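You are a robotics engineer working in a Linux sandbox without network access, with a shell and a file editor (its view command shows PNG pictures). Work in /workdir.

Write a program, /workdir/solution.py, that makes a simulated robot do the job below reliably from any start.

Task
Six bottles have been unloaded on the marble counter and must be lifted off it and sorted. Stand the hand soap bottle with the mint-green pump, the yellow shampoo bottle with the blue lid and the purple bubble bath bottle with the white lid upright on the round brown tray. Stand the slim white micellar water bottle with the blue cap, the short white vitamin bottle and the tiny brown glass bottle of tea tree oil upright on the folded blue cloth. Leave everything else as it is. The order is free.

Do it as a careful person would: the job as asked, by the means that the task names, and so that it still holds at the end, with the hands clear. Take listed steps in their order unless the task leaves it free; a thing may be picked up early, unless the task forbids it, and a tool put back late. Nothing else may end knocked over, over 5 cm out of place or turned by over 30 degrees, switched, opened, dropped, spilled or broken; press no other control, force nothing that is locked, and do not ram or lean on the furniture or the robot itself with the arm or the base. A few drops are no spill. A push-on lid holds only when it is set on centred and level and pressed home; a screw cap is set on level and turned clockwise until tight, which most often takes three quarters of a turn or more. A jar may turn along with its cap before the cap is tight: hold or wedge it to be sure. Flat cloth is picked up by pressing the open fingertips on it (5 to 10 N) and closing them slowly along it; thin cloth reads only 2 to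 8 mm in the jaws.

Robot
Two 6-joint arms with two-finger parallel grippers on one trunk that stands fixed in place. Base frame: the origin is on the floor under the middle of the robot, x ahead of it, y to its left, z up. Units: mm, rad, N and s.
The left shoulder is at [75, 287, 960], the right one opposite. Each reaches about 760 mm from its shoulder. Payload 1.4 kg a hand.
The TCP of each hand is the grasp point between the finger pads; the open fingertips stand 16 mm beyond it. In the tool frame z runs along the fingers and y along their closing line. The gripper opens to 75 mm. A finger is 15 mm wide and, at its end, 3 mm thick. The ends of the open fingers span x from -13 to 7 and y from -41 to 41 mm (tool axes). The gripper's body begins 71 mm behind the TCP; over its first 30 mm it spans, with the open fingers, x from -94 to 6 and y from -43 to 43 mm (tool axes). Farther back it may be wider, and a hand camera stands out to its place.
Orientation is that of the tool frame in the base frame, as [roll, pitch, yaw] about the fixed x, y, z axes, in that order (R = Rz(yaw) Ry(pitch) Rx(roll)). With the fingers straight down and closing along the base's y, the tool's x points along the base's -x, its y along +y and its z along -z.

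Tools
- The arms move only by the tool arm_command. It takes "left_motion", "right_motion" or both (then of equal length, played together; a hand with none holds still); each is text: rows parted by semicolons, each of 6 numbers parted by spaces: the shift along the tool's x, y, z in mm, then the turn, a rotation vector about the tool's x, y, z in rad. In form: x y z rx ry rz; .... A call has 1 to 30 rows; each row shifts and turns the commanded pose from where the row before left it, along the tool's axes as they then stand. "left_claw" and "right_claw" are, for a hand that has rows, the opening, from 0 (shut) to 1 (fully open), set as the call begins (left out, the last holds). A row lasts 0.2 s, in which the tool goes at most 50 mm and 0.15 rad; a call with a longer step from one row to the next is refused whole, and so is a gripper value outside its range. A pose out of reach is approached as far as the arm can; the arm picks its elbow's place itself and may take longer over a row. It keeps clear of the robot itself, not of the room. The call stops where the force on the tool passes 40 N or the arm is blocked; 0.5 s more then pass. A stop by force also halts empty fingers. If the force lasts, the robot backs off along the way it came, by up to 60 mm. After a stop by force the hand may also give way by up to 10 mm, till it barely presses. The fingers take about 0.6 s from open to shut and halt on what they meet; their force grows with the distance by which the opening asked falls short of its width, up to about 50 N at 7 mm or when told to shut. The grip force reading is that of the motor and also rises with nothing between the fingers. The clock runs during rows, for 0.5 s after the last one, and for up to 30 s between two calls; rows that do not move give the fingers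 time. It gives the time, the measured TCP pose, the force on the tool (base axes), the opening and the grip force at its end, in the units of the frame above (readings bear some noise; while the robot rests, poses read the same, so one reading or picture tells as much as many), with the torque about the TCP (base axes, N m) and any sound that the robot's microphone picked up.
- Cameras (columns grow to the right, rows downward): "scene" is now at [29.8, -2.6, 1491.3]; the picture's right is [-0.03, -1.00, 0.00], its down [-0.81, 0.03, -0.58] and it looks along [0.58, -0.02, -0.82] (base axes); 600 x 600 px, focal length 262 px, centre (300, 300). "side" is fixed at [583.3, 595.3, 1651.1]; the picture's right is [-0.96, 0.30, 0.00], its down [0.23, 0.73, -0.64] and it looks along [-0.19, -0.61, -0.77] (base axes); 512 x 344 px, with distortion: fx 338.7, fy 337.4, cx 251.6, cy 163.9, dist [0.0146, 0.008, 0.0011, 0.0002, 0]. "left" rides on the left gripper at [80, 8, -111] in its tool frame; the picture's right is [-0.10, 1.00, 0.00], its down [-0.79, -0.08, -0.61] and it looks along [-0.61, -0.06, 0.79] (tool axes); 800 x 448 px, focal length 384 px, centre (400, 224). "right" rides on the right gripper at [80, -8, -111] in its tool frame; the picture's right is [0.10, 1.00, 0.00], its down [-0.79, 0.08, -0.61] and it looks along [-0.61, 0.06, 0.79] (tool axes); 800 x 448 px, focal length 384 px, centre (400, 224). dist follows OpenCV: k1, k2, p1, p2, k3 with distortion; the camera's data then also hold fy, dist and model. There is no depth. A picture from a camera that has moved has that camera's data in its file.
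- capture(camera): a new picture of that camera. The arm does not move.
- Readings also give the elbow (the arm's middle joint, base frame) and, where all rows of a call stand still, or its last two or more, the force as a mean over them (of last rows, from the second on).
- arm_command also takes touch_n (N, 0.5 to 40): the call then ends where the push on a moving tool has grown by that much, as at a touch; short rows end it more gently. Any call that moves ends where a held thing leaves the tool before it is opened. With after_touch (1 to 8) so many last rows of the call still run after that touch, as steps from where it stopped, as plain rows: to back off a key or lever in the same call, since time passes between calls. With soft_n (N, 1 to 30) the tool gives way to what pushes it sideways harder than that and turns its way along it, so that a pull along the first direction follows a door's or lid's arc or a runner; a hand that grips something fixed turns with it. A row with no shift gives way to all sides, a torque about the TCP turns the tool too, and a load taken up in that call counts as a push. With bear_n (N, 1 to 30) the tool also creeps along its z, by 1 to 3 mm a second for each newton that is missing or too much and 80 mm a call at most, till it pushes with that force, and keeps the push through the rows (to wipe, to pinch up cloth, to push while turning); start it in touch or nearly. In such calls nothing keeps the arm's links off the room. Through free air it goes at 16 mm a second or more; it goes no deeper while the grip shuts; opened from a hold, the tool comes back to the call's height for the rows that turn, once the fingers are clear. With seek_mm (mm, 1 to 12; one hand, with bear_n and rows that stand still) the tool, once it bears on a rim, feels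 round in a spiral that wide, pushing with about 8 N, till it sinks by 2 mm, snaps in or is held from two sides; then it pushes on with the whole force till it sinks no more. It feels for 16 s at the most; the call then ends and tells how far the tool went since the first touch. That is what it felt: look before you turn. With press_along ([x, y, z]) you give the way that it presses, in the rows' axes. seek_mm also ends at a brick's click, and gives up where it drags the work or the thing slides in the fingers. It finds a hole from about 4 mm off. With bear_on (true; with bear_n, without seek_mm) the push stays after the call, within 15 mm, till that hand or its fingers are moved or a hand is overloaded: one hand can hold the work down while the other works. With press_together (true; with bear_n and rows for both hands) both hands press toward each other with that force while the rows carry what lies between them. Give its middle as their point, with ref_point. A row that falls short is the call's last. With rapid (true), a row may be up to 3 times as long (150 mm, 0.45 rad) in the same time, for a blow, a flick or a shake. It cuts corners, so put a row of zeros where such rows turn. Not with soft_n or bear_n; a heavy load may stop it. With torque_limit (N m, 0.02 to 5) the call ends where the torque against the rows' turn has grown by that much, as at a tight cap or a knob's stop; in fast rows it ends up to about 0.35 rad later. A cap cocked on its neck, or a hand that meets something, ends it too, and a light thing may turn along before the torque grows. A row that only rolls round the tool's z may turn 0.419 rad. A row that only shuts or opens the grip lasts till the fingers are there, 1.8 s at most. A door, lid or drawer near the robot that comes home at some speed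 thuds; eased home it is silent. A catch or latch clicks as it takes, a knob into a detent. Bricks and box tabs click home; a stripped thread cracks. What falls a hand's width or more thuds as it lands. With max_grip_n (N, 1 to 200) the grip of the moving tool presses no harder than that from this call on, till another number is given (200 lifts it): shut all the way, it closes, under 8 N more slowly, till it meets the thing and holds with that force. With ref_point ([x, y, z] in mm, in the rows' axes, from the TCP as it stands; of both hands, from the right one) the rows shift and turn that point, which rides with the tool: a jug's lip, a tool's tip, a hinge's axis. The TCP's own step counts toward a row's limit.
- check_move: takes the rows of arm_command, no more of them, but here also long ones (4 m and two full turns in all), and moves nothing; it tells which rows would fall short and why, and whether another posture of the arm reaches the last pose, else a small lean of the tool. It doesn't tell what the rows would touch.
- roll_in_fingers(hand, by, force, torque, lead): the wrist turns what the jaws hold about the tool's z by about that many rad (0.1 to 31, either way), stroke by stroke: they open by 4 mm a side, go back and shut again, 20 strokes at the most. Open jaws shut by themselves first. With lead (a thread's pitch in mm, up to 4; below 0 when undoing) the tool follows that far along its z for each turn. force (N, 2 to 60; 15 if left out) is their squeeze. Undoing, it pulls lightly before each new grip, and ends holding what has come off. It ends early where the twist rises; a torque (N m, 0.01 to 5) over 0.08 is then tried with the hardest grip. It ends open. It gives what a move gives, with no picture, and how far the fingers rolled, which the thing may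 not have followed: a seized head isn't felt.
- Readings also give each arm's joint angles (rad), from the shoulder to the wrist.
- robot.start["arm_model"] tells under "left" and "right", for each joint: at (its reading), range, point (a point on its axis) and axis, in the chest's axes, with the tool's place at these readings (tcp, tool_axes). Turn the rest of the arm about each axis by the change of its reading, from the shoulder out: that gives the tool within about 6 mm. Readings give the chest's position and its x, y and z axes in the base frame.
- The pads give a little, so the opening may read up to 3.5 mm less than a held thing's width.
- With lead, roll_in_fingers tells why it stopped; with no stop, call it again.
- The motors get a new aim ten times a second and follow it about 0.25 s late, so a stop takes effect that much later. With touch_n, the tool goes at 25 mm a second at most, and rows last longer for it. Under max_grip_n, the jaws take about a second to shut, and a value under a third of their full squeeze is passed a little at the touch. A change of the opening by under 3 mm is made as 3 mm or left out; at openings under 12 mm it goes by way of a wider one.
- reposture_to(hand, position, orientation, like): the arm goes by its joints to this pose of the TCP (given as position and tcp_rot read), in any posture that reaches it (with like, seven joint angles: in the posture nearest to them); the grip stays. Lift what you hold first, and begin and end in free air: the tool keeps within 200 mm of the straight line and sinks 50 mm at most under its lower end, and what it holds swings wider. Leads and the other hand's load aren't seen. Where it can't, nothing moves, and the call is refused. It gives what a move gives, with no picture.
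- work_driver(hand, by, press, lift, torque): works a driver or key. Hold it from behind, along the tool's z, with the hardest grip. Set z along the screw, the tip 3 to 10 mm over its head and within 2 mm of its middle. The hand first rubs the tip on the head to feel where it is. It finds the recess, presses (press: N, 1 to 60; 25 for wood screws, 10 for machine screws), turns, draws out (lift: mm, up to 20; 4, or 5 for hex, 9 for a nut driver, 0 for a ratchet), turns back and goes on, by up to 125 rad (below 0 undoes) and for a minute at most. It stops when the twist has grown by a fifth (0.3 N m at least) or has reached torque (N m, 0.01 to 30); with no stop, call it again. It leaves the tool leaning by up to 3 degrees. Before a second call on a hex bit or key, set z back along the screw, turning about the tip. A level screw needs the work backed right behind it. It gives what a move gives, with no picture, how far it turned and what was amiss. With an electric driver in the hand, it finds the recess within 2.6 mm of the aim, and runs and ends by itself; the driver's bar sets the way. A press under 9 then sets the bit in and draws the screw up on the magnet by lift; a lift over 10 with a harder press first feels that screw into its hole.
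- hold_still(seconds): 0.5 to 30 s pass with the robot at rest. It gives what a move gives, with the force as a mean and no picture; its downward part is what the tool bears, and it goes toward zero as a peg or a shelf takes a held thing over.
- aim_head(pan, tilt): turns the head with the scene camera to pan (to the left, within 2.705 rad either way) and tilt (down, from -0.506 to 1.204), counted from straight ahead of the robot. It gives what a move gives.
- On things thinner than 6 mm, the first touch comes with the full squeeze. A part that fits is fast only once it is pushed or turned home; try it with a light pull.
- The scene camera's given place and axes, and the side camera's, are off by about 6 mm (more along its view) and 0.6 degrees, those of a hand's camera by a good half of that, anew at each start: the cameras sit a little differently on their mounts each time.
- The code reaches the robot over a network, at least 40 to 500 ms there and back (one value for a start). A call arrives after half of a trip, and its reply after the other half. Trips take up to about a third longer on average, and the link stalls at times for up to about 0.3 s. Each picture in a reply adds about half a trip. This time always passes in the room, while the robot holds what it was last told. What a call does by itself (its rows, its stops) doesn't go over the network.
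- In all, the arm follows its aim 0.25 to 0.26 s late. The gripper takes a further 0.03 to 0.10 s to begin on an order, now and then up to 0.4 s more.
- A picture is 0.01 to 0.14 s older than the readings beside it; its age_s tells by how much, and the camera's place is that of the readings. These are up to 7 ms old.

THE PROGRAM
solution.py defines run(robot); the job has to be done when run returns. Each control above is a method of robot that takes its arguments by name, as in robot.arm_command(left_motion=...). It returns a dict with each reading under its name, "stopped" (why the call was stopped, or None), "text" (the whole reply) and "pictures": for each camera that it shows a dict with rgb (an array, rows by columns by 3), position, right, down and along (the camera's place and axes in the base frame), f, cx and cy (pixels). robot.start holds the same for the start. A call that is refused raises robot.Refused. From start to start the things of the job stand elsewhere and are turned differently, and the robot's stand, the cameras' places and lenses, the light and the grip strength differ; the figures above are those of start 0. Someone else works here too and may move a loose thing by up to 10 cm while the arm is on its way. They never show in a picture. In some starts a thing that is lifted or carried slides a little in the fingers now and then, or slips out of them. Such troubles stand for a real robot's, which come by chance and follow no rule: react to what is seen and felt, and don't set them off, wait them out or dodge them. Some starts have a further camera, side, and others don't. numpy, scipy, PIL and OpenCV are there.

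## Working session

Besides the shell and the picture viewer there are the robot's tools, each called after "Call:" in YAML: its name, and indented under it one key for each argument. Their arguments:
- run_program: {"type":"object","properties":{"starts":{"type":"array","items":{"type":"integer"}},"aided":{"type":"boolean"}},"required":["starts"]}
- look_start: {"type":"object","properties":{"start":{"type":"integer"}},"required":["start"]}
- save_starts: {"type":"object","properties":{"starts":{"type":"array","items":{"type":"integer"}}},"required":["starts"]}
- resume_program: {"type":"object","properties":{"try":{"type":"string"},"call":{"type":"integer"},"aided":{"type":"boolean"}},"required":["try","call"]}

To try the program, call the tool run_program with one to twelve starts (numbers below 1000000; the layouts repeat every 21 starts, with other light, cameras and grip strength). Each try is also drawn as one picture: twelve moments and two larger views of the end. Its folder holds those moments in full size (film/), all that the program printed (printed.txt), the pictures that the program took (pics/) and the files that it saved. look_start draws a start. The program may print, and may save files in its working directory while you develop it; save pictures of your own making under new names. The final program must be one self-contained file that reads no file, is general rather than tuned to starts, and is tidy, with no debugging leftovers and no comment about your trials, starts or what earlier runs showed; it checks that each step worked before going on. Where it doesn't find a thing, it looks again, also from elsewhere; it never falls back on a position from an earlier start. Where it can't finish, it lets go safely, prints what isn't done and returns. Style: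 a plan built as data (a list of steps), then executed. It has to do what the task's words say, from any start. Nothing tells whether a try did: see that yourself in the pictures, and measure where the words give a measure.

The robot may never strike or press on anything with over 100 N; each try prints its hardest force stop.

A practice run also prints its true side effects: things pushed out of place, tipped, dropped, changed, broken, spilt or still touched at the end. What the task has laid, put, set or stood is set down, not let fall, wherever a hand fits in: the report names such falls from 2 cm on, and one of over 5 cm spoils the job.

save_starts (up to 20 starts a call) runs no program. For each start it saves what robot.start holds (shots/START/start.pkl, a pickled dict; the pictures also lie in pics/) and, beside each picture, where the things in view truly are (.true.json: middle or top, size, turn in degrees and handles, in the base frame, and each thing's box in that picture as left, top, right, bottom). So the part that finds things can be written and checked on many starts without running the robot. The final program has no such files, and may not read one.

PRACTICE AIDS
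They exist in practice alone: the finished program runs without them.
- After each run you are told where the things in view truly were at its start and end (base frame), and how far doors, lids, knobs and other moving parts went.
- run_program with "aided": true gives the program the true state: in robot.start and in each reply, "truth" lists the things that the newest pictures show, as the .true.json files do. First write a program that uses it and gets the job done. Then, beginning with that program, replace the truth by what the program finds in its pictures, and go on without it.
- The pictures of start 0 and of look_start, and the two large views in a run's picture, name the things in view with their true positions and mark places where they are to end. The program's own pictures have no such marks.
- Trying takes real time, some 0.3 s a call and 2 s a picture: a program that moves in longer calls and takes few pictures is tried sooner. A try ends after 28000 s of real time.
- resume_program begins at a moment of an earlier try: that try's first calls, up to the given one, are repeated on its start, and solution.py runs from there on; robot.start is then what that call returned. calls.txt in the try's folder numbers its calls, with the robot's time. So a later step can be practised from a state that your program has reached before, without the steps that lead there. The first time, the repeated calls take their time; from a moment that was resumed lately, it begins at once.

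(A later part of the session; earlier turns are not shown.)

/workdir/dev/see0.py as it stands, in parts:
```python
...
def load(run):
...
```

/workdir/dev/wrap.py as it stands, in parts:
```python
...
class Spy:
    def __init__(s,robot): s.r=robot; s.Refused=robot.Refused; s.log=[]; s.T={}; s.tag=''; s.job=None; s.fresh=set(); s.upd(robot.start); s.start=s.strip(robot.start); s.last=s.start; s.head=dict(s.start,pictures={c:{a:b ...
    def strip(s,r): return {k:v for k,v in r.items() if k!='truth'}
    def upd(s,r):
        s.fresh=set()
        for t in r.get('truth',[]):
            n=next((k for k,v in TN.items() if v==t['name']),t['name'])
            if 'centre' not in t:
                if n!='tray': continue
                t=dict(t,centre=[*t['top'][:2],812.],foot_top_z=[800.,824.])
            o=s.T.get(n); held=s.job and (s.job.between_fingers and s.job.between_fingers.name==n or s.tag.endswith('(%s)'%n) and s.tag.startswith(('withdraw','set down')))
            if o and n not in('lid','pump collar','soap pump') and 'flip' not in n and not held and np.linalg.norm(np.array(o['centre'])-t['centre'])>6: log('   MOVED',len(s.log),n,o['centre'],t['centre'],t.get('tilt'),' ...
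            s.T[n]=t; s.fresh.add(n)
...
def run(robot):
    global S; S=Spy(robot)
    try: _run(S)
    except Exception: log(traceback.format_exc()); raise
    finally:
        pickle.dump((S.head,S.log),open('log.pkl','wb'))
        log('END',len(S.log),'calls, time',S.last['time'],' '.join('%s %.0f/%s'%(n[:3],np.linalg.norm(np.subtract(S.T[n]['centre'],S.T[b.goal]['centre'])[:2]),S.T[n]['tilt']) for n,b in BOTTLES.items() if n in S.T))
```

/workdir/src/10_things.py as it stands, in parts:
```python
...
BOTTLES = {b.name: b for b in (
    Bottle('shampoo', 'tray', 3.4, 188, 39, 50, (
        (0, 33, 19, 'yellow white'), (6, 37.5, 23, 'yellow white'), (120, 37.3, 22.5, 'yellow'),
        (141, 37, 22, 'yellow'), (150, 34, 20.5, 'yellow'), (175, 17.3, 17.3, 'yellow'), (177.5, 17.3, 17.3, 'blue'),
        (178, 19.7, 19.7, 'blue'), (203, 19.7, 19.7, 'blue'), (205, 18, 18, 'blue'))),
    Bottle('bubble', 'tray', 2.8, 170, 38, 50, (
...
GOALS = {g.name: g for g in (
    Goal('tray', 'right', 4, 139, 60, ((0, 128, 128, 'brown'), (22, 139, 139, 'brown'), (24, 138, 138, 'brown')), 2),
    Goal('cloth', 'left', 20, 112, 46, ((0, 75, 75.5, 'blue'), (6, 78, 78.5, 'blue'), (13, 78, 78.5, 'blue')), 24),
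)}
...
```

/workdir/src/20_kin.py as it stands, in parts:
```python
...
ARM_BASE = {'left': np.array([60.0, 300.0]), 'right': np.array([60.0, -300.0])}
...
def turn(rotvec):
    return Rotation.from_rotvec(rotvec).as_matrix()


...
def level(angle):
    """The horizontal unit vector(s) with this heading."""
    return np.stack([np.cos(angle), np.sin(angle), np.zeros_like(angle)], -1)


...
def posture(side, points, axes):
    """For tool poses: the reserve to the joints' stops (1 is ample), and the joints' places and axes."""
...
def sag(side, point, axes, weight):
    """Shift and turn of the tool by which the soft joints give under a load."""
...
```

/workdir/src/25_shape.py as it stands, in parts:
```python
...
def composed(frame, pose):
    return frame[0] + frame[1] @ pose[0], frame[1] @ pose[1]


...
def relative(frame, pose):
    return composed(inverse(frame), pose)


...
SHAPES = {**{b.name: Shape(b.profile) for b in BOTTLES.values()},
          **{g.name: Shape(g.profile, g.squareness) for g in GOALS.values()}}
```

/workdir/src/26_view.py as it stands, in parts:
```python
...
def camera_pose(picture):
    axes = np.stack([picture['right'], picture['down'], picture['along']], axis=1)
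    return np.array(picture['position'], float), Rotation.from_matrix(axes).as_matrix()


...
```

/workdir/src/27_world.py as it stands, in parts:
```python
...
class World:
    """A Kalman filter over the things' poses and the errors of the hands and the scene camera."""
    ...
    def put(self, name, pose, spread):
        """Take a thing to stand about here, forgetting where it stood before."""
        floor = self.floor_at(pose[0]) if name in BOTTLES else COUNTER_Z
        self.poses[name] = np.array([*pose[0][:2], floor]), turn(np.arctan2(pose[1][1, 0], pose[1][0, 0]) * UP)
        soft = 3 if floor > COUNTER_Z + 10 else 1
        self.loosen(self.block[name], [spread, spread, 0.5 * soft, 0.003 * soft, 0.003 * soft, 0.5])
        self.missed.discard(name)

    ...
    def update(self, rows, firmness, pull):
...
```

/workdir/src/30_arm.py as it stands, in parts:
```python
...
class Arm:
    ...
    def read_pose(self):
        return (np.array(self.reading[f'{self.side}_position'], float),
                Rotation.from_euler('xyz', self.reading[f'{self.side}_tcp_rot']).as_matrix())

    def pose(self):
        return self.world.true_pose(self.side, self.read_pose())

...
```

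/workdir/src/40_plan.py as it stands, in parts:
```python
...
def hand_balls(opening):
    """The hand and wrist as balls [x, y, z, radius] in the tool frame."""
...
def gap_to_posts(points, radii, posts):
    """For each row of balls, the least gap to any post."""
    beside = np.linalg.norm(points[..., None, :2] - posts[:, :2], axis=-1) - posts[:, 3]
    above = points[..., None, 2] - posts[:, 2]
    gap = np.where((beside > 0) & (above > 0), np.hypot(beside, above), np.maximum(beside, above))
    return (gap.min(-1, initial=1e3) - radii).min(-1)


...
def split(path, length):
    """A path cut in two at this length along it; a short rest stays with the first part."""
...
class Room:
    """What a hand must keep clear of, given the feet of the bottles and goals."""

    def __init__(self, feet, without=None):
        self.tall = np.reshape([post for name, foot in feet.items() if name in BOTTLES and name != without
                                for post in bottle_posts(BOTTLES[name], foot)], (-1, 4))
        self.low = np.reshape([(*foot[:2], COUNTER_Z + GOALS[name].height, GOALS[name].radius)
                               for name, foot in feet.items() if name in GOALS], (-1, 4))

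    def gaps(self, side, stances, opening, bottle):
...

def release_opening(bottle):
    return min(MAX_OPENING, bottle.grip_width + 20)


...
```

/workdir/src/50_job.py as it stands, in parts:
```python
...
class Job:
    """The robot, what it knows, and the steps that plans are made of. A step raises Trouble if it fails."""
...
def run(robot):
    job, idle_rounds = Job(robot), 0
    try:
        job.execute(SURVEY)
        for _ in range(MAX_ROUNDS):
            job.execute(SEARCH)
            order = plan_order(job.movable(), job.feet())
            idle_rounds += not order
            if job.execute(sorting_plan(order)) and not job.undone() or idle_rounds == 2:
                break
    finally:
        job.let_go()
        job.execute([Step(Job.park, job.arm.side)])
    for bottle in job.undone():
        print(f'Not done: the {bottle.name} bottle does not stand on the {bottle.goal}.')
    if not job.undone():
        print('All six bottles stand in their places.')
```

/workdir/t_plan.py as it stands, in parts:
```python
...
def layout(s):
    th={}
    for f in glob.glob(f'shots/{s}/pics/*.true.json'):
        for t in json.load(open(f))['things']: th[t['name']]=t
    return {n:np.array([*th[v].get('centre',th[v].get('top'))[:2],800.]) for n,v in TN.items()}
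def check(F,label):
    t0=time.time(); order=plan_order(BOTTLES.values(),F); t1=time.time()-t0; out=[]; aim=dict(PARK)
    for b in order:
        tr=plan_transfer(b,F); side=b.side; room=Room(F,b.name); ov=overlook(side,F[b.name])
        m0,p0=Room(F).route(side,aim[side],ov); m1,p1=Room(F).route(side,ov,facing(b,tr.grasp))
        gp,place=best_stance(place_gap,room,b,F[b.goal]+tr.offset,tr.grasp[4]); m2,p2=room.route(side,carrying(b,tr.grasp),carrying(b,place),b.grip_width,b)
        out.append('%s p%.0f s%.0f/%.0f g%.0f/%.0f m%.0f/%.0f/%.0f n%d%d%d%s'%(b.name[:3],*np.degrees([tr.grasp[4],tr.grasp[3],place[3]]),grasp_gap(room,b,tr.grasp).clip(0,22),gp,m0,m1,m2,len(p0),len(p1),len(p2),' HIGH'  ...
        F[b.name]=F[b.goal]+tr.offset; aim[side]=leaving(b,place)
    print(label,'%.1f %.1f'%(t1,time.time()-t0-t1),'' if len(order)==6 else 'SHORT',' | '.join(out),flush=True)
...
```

Call:
run_program:
  starts: [3,13]
  aided: true

```text
start 3: the program crashed; ended at 12 s after 5 calls; force stops 0; side effects: none; picture: runs/008_start3/film.png
truly, at the start (base frame, mm): hand soap bottle middle [620.0, -300.0, 867.0], turned -90.0 degrees; round tray top [680.0, -90.0, 804.0], turned -90.0 degrees; junior shampoo bottle middle [535.0, -334.0, 897.0], turned -93.0 degrees; bubble bath bottle middle [456.0, -77.0, 888.0], turned -64.0 degrees; oil dropper bottle middle [480.0, 100.0, 840.0], turned -90.0 degrees; folded cleaning cloth middle [689.0, 177.0, 810.0], turned 7.0 degrees; pill bottle middle [475.0, 217.0, 848.0], turned 93.0 degrees; micellar water bottle middle [603.0, 482.0, 866.0], turned 71.0 degrees; lid middle [475.0, 217.0, 890.0], turned 93.0 degrees; lid middle [480.0, 100.0, 874.0], turned -90.0 degrees; room lights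 switch middle [404.0, -548.0, 1200.0], turned to 5.0 degrees (shut -5.0, open 5.0); bubble bath bottle flip lid middle [456.0, -77.0, 980.0], turned to -0.0 degrees (shut 0.0, open 150.0); junior shampoo bottle flip lid middle [535.0, -334.0, 1000.0], turned to -0.0 degrees (shut 0.0, open 150.0); basin downlight switch middle [490.0, -548.0, 1200.0], turned to 5.0 degrees (shut -5.0, open 5.0); right towel ring middle [348.0, -440.0, 657.0], turned to 0.0 degrees (shut 0.0, open 90.0); soap pump middle [619.0, -298.0, 976.0], slid to -0.0 (shut 0.0, open 12.0)
truly, at the end (base frame, mm): hand soap bottle middle [620.0, -300.0, 867.0], turned -90.0 degrees; round tray top [680.0, -90.0, 804.0], turned -90.0 degrees; junior shampoo bottle middle [535.0, -334.0, 897.0], turned -93.0 degrees; bubble bath bottle middle [456.0, -77.0, 888.0], turned -64.0 degrees; oil dropper bottle middle [480.0, 100.0, 840.0], turned -90.0 degrees; folded cleaning cloth middle [689.0, 177.0, 810.0], turned 7.0 degrees; pill bottle middle [475.0, 217.0, 848.0], turned 93.0 degrees; micellar water bottle middle [603.0, 482.0, 866.0], turned 71.0 degrees; room lights switch middle [404.0, -548.0, 1200.0], turned to 5.0 degrees (shut -5.0, open 5.0); junior shampoo bottle flip lid middle [535.0, -334.0, 1000.0], turned to -0.0 degrees (shut 0.0, open 150.0); basin downlight switch middle [490.0, -548.0, 1200.0], turned to 5.0 degrees (shut -5.0, open 5.0); lid middle [603.0, 482.0, 927.0], turned 71.0 degrees; lid middle [475.0, 217.0, 890.0], turned 93.0 degrees; right towel ring middle [348.0, -440.0, 657.0], turned to 0.0 degrees (shut 0.0, open 90.0); soap pump middle [619.0, -298.0, 976.0], slid to -0.0 (shut 0.0, open 12.0); pump collar middle [620.0, -300.0, 879.0], turned -90.0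 degrees
truly, parts that move: room lights switch turns from -5 (shut) to 5 (open) degrees: 5 at the start, 5 to 5 on the way, 5 at the end; bubble bath bottle flip lid turns from 0 (shut) to 150 (open) degrees: -0 at the start, -0 to -0 on the way, -0 at the end; junior shampoo bottle flip lid turns from 0 (shut) to 150 (open) degrees: -0 at the start, -0 to -0 on the way, -0 at the end; basin downlight switch turns from -5 (shut) to 5 (open) degrees: 5 at the start, 5 to 5 on the way, 5 at the end; right towel ring turns from 0 (shut) to 90 (open) degrees: 0 at the start, 0 to 0 on the way, 0 at the end; soap pump slides from 0 (shut) to 12 (open) mm: -0 at the start, -0 to -0 on the way, -0 at the end
Traceback (most recent call last):
  File "solution.py", line 1551, in run
    try: _run(S)
         ~~~~^^^
  File "solution.py", line 1475, in run
    job.execute(SURVEY)
    ~~~~~~~~~~~^^^^^^^^
  File "solution.py", line 1542, in execute
    return _execute(job,[tagged(s) for s in plan])
  File "solution.py", line 1217, in execute
    step.action(self, step.subject)
    ~~~~~~~~~~~^^^^^^^^^^^^^^^^^^^^
  File "solution.py", line 1540, in f
    def f(j,x): S.tag=str(step); return step.action(j,x)
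                                        ~~~~~~~~~~~^^^^^
  File "solution.py", line 1277, in survey_from
    self.arm.look()
    ~~~~~~~~~~~~~^^
  File "solution.py", line 861, in look
    self.world.observe(self.side, picture, read, self.mount, self.opening, self.load)
    ~~~~~~~~~~~~~~~~~~^^^^^^^^^^^^^^^^^^^^^^^^^^^^^^^^^^^^^^^^^^^^^^^^^^^^^^^^^^^^^^^
  File "solution.py", line 1522, in observe
    before=pickle.dumps((W.__dict__,load and (load.bottle.name,load.pose,load.slide))); t0=time.process_time()
_pickle.PicklingError: Can't pickle <class '<run_path>.Sighting'>: import of module '<run_path>' failed

start 13: the program crashed; ended at 12 s after 5 calls; force stops 0; side effects: none; picture: runs/008_start13/film.png
truly, at the start (base frame, mm): hand soap bottle middle [570.0, -300.0, 867.0], turned -90.0 degrees; round tray top [630.0, -90.0, 804.0], turned -90.0 degrees; junior shampoo bottle middle [395.0, -294.0, 897.0], turned -72.0 degrees; bubble bath bottle middle [421.0, -145.0, 888.0], turned -6.0 degrees; oil dropper bottle middle [430.0, 100.0, 840.0], turned -90.0 degrees; folded cleaning cloth middle [620.0, 170.0, 810.0], turned -90.0 degrees; pill bottle middle [462.0, 307.0, 848.0], turned -131.0 degrees; micellar water bottle middle [551.0, 310.0, 866.0], turned 102.0 degrees; lid middle [430.0, 100.0, 874.0], turned -90.0 degrees; junior shampoo bottle flip lid middle [395.0, -294.0, 1000.0], turned to -0.0 degrees (shut 0.0, open 150.0); lid middle [462.0, 307.0, 890.0], turned -131.0 degrees; basin downlight switch middle [440.0, -548.0, 1200.0], turned to 5.0 degrees (shut -5.0, open 5.0); bubble bath bottle flip lid middle [421.0, -145.0, 980.0], turned to -0.0 degrees (shut 0.0, open 150.0); lid middle [551.0, 310.0, 927.0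], turned 102.0 degrees; soap pump middle [569.0, -298.0, 976.0], slid to -0.0 (shut 0.0, open 12.0); pump collar middle [570.0, -300.0, 879.0], turned -90.0 degrees
truly, at the end (base frame, mm): hand soap bottle middle [570.0, -300.0, 867.0], turned -90.0 degrees; round tray top [630.0, -90.0, 804.0], turned -90.0 degrees; junior shampoo bottle middle [395.0, -294.0, 897.0], turned -72.0 degrees; bubble bath bottle middle [421.0, -145.0, 888.0], turned -6.0 degrees; oil dropper bottle middle [430.0, 100.0, 840.0], turned -90.0 degrees; folded cleaning cloth middle [620.0, 170.0, 810.0], turned -90.0 degrees; pill bottle middle [462.0, 307.0, 848.0], turned -131.0 degrees; micellar water bottle middle [551.0, 310.0, 866.0], turned 102.0 degrees; junior shampoo bottle flip lid middle [395.0, -294.0, 1000.0], turned to -0.0 degrees (shut 0.0, open 150.0); basin downlight switch middle [440.0, -548.0, 1200.0], turned to 5.0 degrees (shut -5.0, open 5.0); lid middle [462.0, 307.0, 890.0], turned -131.0 degrees; lid middle [551.0, 310.0, 927.0], turned 102.0 degrees; soap pump middle [569.0, -298.0, 976.0], slid to -0.0 (shut 0.0, open 12.0); bubble bath bottle flip lid middle [421.0, -145.0, 980.0], turned to -0.0 degrees (shut 0.0, open 150.0); pump collar middle [570.0, -300.0, 879.0], turned -90.0 degrees; right towel ring middle [298.0, -440.0, 657.0], turned to 0.0 degrees (shut 0.0, open 90.0)
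truly, parts that move: junior shampoo bottle flip lid turns from 0 (shut) to 150 (open) degrees: -0 at the start, -0 to -0 on the way, -0 at the end; basin downlight switch turns from -5 (shut) to 5 (open) degrees: 5 at the start, 5 to 5 on the way, 5 at the end; bubble bath bottle flip lid turns from 0 (shut) to 150 (open) degrees: -0 at the start, -0 to -0 on the way, -0 at the end; soap pump slides from 0 (shut) to 12 (open) mm: -0 at the start, -0 to -0 on the way, -0 at the end; right towel ring turns from 0 (shut) to 90 (open) degrees: 0 at the start, 0 to 0 on the way, 0 at the end
Traceback (most recent call last):
  File "solution.py", line 1551, in run
    try: _run(S)
         ~~~~^^^
  File "solution.py", line 1475, in run
    job.execute(SURVEY)
    ~~~~~~~~~~~^^^^^^^^
  File "solution.py", line 1542, in execute
    return _execute(job,[tagged(s) for s in plan])
  File "solution.py", line 1217, in execute
    step.action(self, step.subject)
    ~~~~~~~~~~~^^^^^^^^^^^^^^^^^^^^
  File "solution.py", line 1540, in f
    def f(j,x): S.tag=str(step); return step.action(j,x)
                                        ~~~~~~~~~~~^^^^^
  File "solution.py", line 1277, in survey_from
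    self.arm.look()
    ~~~~~~~~~~~~~^^
  File "solution.py", line 861, in look
    self.world.observe(self.side, picture, read, self.mount, self.opening, self.load)
    ~~~~~~~~~~~~~~~~~~^^^^^^^^^^^^^^^^^^^^^^^^^^^^^^^^^^^^^^^^^^^^^^^^^^^^^^^^^^^^^^^
  File "solution.py", line 1522, in observe
    before=pickle.dumps((W.__dict__,load and (load.bottle.name,load.pose,load.slide))); t0=time.process_time()
_pickle.PicklingError: Can't pickle <class '<run_path>.Sighting'>: import of module '<run_path>' failed
```

```bash
cd /workdir; sed -i "s/before=pickle.dumps((W.__dict__,/before=pickle.dumps((dict(W.__dict__,seen={}),/" dev/wrap.py; cat > dev/mock.py <<'E'
"""Offline mock: perfect perception, simple arm; tests the executive. usage: mock.py mode seeds..."""
import sys,pickle,time,os
exec(open('/workdir/t_plan.py').read().split("def check")[0].replace('[0-4]*','*'))
np.set_printoptions(precision=1,suppress=True,linewidth=200)
class Mock:
    class Refused(Exception): pass
    def __init__(s,seed,mode):
        s.rng=np.random.default_rng(seed); s.mode=mode; s.start=pickle.load(open('/workdir/shots/%d/start.pkl'%(seed%21),'rb')); s.F=layout(seed%21)
        s.cmd={k:(np.array(s.start[k+'_position'],float),Rotation.from_euler('xyz',s.start[k+'_tcp_rot']).as_matrix()) for k in ARM_BASE}; s.pose=dict(s.cmd)
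        s.mount={k:relative(s.cmd[k],camera_pose(s.start['pictures'][k])) for k in ARM_BASE}; s.open=dict.fromkeys(ARM_BASE,75.); s.held=None; s.n=0; s.pics=0; s.least=99; s.moves=0; s.notes=[]
    def floor(s,p):
        for g in GOALS.values():
            if np.linalg.norm((p-s.F[g.name])[:2])<g.profile[0][1]: return 800+g.floor
        return 800
    def arm_command(s,**k):
        s.n+=1; side=[x for x in ARM_BASE if x+'_motion' in k][0]; stopped=None
        if side+'_claw' in k:
            w=75*k[side+'_claw']; p=s.pose[side][0]
            if s.held and w>s.open[side]:
                n=s.held[0]; fall=s.F[n][2]-s.floor(s.F[n]); s.F[n][2]-=fall; s.held=None
                if fall>3: s.notes.append('fall %s %.0f'%(n,fall))
            if w==0:
                for n,b in BOTTLES.items():
                    if np.linalg.norm((s.F[n]-p)[:2])<12 and p[2]<s.F[n][2]+b.height: s.held=[n,s.F[n]-p]; w=b.grip_width
            s.open[side]=w
        for row in k[side+'_motion'].split(';'):
            v=np.array(row.split(),float); assert np.linalg.norm(v[:3])<=50 and np.linalg.norm(v[3:])<=.15
            s.cmd[side]=composed(s.cmd[side],(v[:3],turn(v[3:]))); p,R=s.cmd[side]
            if s.held: p=p+sag(side,p,R,BOTTLES[s.held[0]].weight)[0]*(s.job.arm.weight>0)
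            if s.held:
                n=s.held[0]; lifted=s.F[n][2]>s.floor(s.F[n])+5
                if 's' in s.mode and lifted and s.rng.random()<.02: d=s.rng.uniform(3,18); s.held[1][2]-=d; s.notes.append('slide %s %.0f'%(n,d))
                p=np.array([*p[:2],max(p[2],s.floor(p+s.held[1])-s.held[1][2])]); s.F[n]=p+s.held[1]
                if 's' in s.mode and lifted and s.rng.random()<.01: s.F[n][2]=s.floor(s.F[n]); s.held=None; s.open[side]=0; stopped='left the tool'; s.cmd[side]=s.pose[side]=(p,R); s.notes.append('slip '+n); break
            s.pose[side]=(p,R); assert posture(side,p,R)[0]>-.3,(p,posture(side,p,R)[0])
            balls=hand_balls(max(s.open[side],0)); skip=s.job.between_fingers and s.job.between_fingers.name or s.job.transfer and s.job.transfer.bottle.name
            s.least=min(s.least,gap_to_posts((balls[:,:3]@R.T+p)[None],balls[:,3],Room(s.F,skip).tall)[0])
        if 'm' in s.mode and s.moves<2 and s.job.transfer and s.rng.random()<.01:
            b=s.job.transfer.bottle; n=b.goal if s.rng.random()<.3 and not any(s.floor(s.F[o])>800 for o in BOTTLES if BOTTLES[o].goal==b.goal) else b.name
            for _ in range(50):
                q=s.F[n]+s.rng.uniform(50,100)*level(s.rng.uniform(0,6.3))
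                if not(s.job.between_fingers and n==b.name) and 375<q[0]<720 and q[1]>-490 and all(np.linalg.norm((q-f)[:2])>SHAPES[n].radius+SHAPES[o].radius+5 for o,f in s.F.items() if o!=n) and np.linalg.norm((q-s.pose[side][0])[:2])>90: s.F[n]=q; s.moves+=1; s.notes.append('moved '+n); break
        r={'stopped':stopped}
        for x in ARM_BASE: r.update({x+'_position':s.pose[x][0],x+'_tcp_rot':Rotation.from_matrix(s.pose[x][1]).as_euler('xyz'),x+'_opening':s.open[x]})
        return r
    def capture(s,camera):
        s.pics+=1; p,R=composed(s.pose[camera],s.mount[camera]) if camera in s.pose else camera_pose(s.start['pictures']['scene'])
        return {'pictures':{camera:dict(position=p,right=R[:,0],down=R[:,1],along=R[:,2])}}
def observe(W,camera,picture,read,mount,opening=None,load=None):
    W.seen={}
    for n in reversed(list(M.F)):
        if load and n==load.bottle.name: load.slide=(composed(read,load.pose)[0]-M.F[n])[2]; continue
        W.put(n,(M.F[n]+M.rng.normal(0,1.2,3),np.eye(3)),1); W.seen[n]=None
World.observe=observe; find_mount=lambda p,m,o:m
_init=Job.__init__
def init(j,r): _init(j,r); r.job=j
Job.__init__=init
_print=print
def print(x): M.notes.append(x.replace(' failed','').replace('the bottle ',''))
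for seed in sys.argv[2:]:
    M=Mock(int(seed),sys.argv[1]); t0=time.time(); run(M)
    _print(seed,M.n,M.pics,'least %.0f'%M.least,'%.0fs'%(time.time()-t0),[int(np.linalg.norm((M.F[n]-M.F[b.goal])[:2])) for n,b in BOTTLES.items()],'; '.join(M.notes).replace('All six bottles stand in their places.','OK'),flush=True)
E
export OMP_NUM_THREADS=1; python3 dev/mock.py n 0 3 4 8 10 14;  python3 dev/mock.py sm 0 1 2 3 4 5 6 7 8 9
```

```text
0 164 63 least 17 5s [56, 60, 57, 46, 43, 47] OK
3 172 66 least 17 5s [58, 59, 61, 48, 44, 47] OK
4 167 65 least 9 7s [59, 59, 60, 46, 46, 47] OK
8 167 67 least 14 7s [59, 59, 57, 47, 43, 48] OK
10 171 66 least 18 3s [62, 57, 62, 47, 45, 46] OK
14 164 65 least 19 5s [60, 59, 58, 47, 47, 47] OK
0 228 97 least 12 19s [59, 60, 56, 47, 46, 45] moved vitamin; approach (vitamin): has moved; slip bubble; carry (bubble): the right arm was stopped: left the tool; slide vitamin 14; slip vitamin; carry (vitamin): the left arm was stopped: left the tool; slide shampoo 9; slip shampoo; carry (shampoo): the right arm was stopped: left the tool; slide bubble 5; slip soap; carry (soap): the right arm was stopped: left the tool; slide soap 17; lift (soap): has slid in the jaws; slide oil 10; slide micellar 15; moved soap; approach (soap): has moved; OK
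1 177 76 least 20 6s [64, 59, 56, 46, 43, 49] slip vitamin; carry (vitamin): the left arm was stopped: left the tool; slide shampoo 8; slip soap; carry (soap): the right arm was stopped: left the tool; slide vitamin 18; slip oil; carry (oil): the left arm was stopped: left the tool; slide oil 5; slide oil 16; slide micellar 10; OK
2 162 64 least 21 3s [59, 57, 57, 47, 45, 47] slide soap 17; slide vitamin 16; OK
3 230 96 least 17 5s [60, 60, 59, 43, 46, 44] slide vitamin 10; slip bubble; carry (bubble): the right arm was stopped: left the tool; slip shampoo; set down (shampoo): the right arm was stopped: left the tool; slide soap 10; slip soap; carry (soap): the right arm was stopped: left the tool; slide micellar 7; moved micellar; slide micellar 10; slip micellar; carry (micellar): the left arm was stopped: left the tool; OK
4 155 67 least 7 11s [49, 62, 218, 45, 50, 44] slide shampoo 13; slip shampoo; carry (shampoo): the right arm was stopped: left the tool; slide vitamin 9; slip bubble; carry (bubble): the right arm was stopped: left the tool; slide oil 4; Not done: the soap bottle does not stand on the tray.
5 218 91 least 11 7s [63, 60, 60, 47, 41, 42] slip shampoo; carry (shampoo): the right arm was stopped: left the tool; slip shampoo; carry (shampoo): the right arm was stopped: left the tool; slide shampoo 3; slide shampoo 8; slide shampoo 4; slide bubble 14; slip soap; carry (soap): the right arm was stopped: left the tool; slip soap; lift (soap): the right arm was stopped: left the tool; OK
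6 198 80 least 15 4s [60, 60, 58, 45, 43, 45] slide shampoo 9; lift (shampoo): has slid in the jaws; moved oil; approach (oil): has moved; slip oil; lift (oil): the left arm was stopped: left the tool; slide micellar 16; slide micellar 7; OK
7 161 72 least 23 5s [63, 60, 218, 46, 45, 45] slip shampoo; lift (shampoo): the right arm was stopped: left the tool; slide shampoo 4; slip shampoo; carry (shampoo): the right arm was stopped: left the tool; slide oil 5; slide micellar 15; slip vitamin; carry (vitamin): the left arm was stopped: left the tool; slide vitamin 18; Not done: the soap bottle does not stand on the tray.
8 147 66 least 15 8s [61, 63, 218, 48, 46, 46] slide shampoo 6; slip bubble; carry (bubble): the right arm was stopped: left the tool; slip oil; carry (oil): the left arm was stopped: left the tool; slide oil 17; Not done: the soap bottle does not stand on the tray.
9 178 71 least 16 5s [55, 60, 60, 48, 46, 46] slide shampoo 11; slip bubble; carry (bubble): the right arm was stopped: left the tool; slide bubble 18; slide bubble 12; slide soap 11; OK
```

```bash
cd /workdir && ls -la . src dev
```

```text
.:
total 168
drwxr-xr-x 10 agent agent  4096 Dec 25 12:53 .
drwxr-xr-x 22 root  root   4096 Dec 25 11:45 ..
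drwxr-xr-x  3 agent agent  4096 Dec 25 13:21 dev
-rw-r--r--  1 agent agent  5990 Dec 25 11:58 exp2.py
-rw-r--r--  1 agent agent  5856 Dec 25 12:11 exp3.py
-rw-r--r--  1 agent agent  6672 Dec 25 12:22 exp4.py
-rw-r--r--  1 agent agent   763 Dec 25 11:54 kin.py
drwxr-xr-x  2 agent agent  4096 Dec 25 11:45 pics
-rw-r--r--  1 agent agent  1599 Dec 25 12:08 rect.py
drwxr-xr-x 24 agent agent  4096 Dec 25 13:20 runs
-rw-r--r--  1 agent agent   813 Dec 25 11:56 sheet.py
drwxr-xr-x 23 agent agent  4096 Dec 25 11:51 shots
-rw-r--r--  1 agent agent 74249 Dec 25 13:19 solution.py
drwxr-xr-x  2 agent agent  4096 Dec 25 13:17 src
drwxr-xr-x  2 agent agent  4096 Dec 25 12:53 src_old
drwxr-xr-x  3 agent agent  4096 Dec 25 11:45 start0
-rw-r--r--  1 agent agent  1589 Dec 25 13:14 t_plan.py
-rw-r--r--  1 agent agent  1084 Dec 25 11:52 tab.py
-rw-r--r--  1 agent agent   326 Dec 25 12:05 tags.py
drwxr-xr-x  3 agent agent  4096 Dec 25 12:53 v

dev:
total 20636
drwxr-xr-x  3 agent agent     4096 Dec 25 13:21 .
drwxr-xr-x 10 agent agent     4096 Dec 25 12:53 ..
-rw-r--r--  1 agent agent     1881 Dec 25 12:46 X.pkl
-rw-r--r--  1 agent agent 15198075 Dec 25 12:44 acc.pkl
-rw-r--r--  1 agent agent      241 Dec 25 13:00 all.sh
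-rw-r--r--  1 agent agent     2607 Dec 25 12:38 boot.py
-rw-r--r--  1 agent agent      826 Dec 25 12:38 bootall.py
-rw-r--r--  1 agent agent     1296 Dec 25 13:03 clothfit.py
-rw-r--r--  1 agent agent  5465292 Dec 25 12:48 col.pkl
-rw-r--r--  1 agent agent     2084 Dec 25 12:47 col.py
-rw-r--r--  1 agent agent      939 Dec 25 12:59 dbg1.py
-rw-r--r--  1 agent agent      931 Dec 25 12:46 err.py
-rw-r--r--  1 agent agent     1602 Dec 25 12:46 err2.py
-rw-r--r--  1 agent agent      667 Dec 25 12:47 err3.py
-rw-r--r--  1 agent agent      582 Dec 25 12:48 err4.py
-rw-r--r--  1 agent agent     2905 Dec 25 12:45 fing.py
drwxr-xr-x  2 agent agent     4096 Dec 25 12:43 fits
-rw-r--r--  1 agent agent     1740 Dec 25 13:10 held.py
-rw-r--r--  1 agent agent        0 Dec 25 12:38 l1.txt
-rw-r--r--  1 agent agent     4761 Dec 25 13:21 mock.py
-rw-r--r--  1 agent agent     1864 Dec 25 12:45 mounts.pkl
-rw-r--r--  1 agent agent     2689 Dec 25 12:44 prof.py
-rw-r--r--  1 agent agent    20033 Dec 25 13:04 rec_1.pkl
-rw-r--r--  1 agent agent    25148 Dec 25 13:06 rec_10.pkl
-rw-r--r--  1 agent agent    19806 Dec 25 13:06 rec_11.pkl
-rw-r--r--  1 agent agent    19706 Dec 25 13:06 rec_12.pkl
-rw-r--r--  1 agent agent    20335 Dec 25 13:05 rec_2.pkl
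-rw-r--r--  1 agent agent    28970 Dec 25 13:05 rec_3.pkl
-rw-r--r--  1 agent agent    20463 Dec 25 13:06 rec_4.pkl
-rw-r--r--  1 agent agent    19378 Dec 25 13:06 rec_5.pkl
-rw-r--r--  1 agent agent    19302 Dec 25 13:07 rec_6.pkl
-rw-r--r--  1 agent agent    18987 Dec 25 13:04 rec_7.pkl
-rw-r--r--  1 agent agent    20211 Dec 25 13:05 rec_8.pkl
-rw-r--r--  1 agent agent    20084 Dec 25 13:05 rec_9.pkl
-rw-r--r--  1 agent agent      838 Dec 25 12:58 recstat.py
-rw-r--r--  1 agent agent     3394 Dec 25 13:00 replay.py
-rw-r--r--  1 agent agent    33713 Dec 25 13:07 replay.txt
-rw-r--r--  1 agent agent    17654 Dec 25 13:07 replay_a.txt
-rw-r--r--  1 agent agent    17563 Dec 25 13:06 replay_b.txt
-rw-r--r--  1 agent agent    10436 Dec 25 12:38 see0.py
-rw-r--r--  1 agent agent      513 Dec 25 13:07 show.py
-rw-r--r--  1 agent agent      804 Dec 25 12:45 tips.py
-rw-r--r--  1 agent agent     4345 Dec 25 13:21 wrap.py

src:
total 92
drwxr-xr-x  2 agent agent  4096 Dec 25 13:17 .
drwxr-xr-x 10 agent agent  4096 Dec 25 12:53 ..
-rw-r--r--  1 agent agent   265 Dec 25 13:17 00_head.py
-rw-r--r--  1 agent agent  4674 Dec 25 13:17 10_things.py
-rw-r--r--  1 agent agent  3932 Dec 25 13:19 20_kin.py
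-rw-r--r--  1 agent agent  5834 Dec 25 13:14 25_shape.py
-rw-r--r--  1 agent agent  8869 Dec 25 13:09 26_view.py
-rw-r--r--  1 agent agent 15745 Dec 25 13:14 27_world.py
-rw-r--r--  1 agent agent  6665 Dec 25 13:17 30_arm.py
-rw-r--r--  1 agent agent 12150 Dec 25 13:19 40_plan.py
-rw-r--r--  1 agent agent 11784 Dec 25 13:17 50_job.py
```

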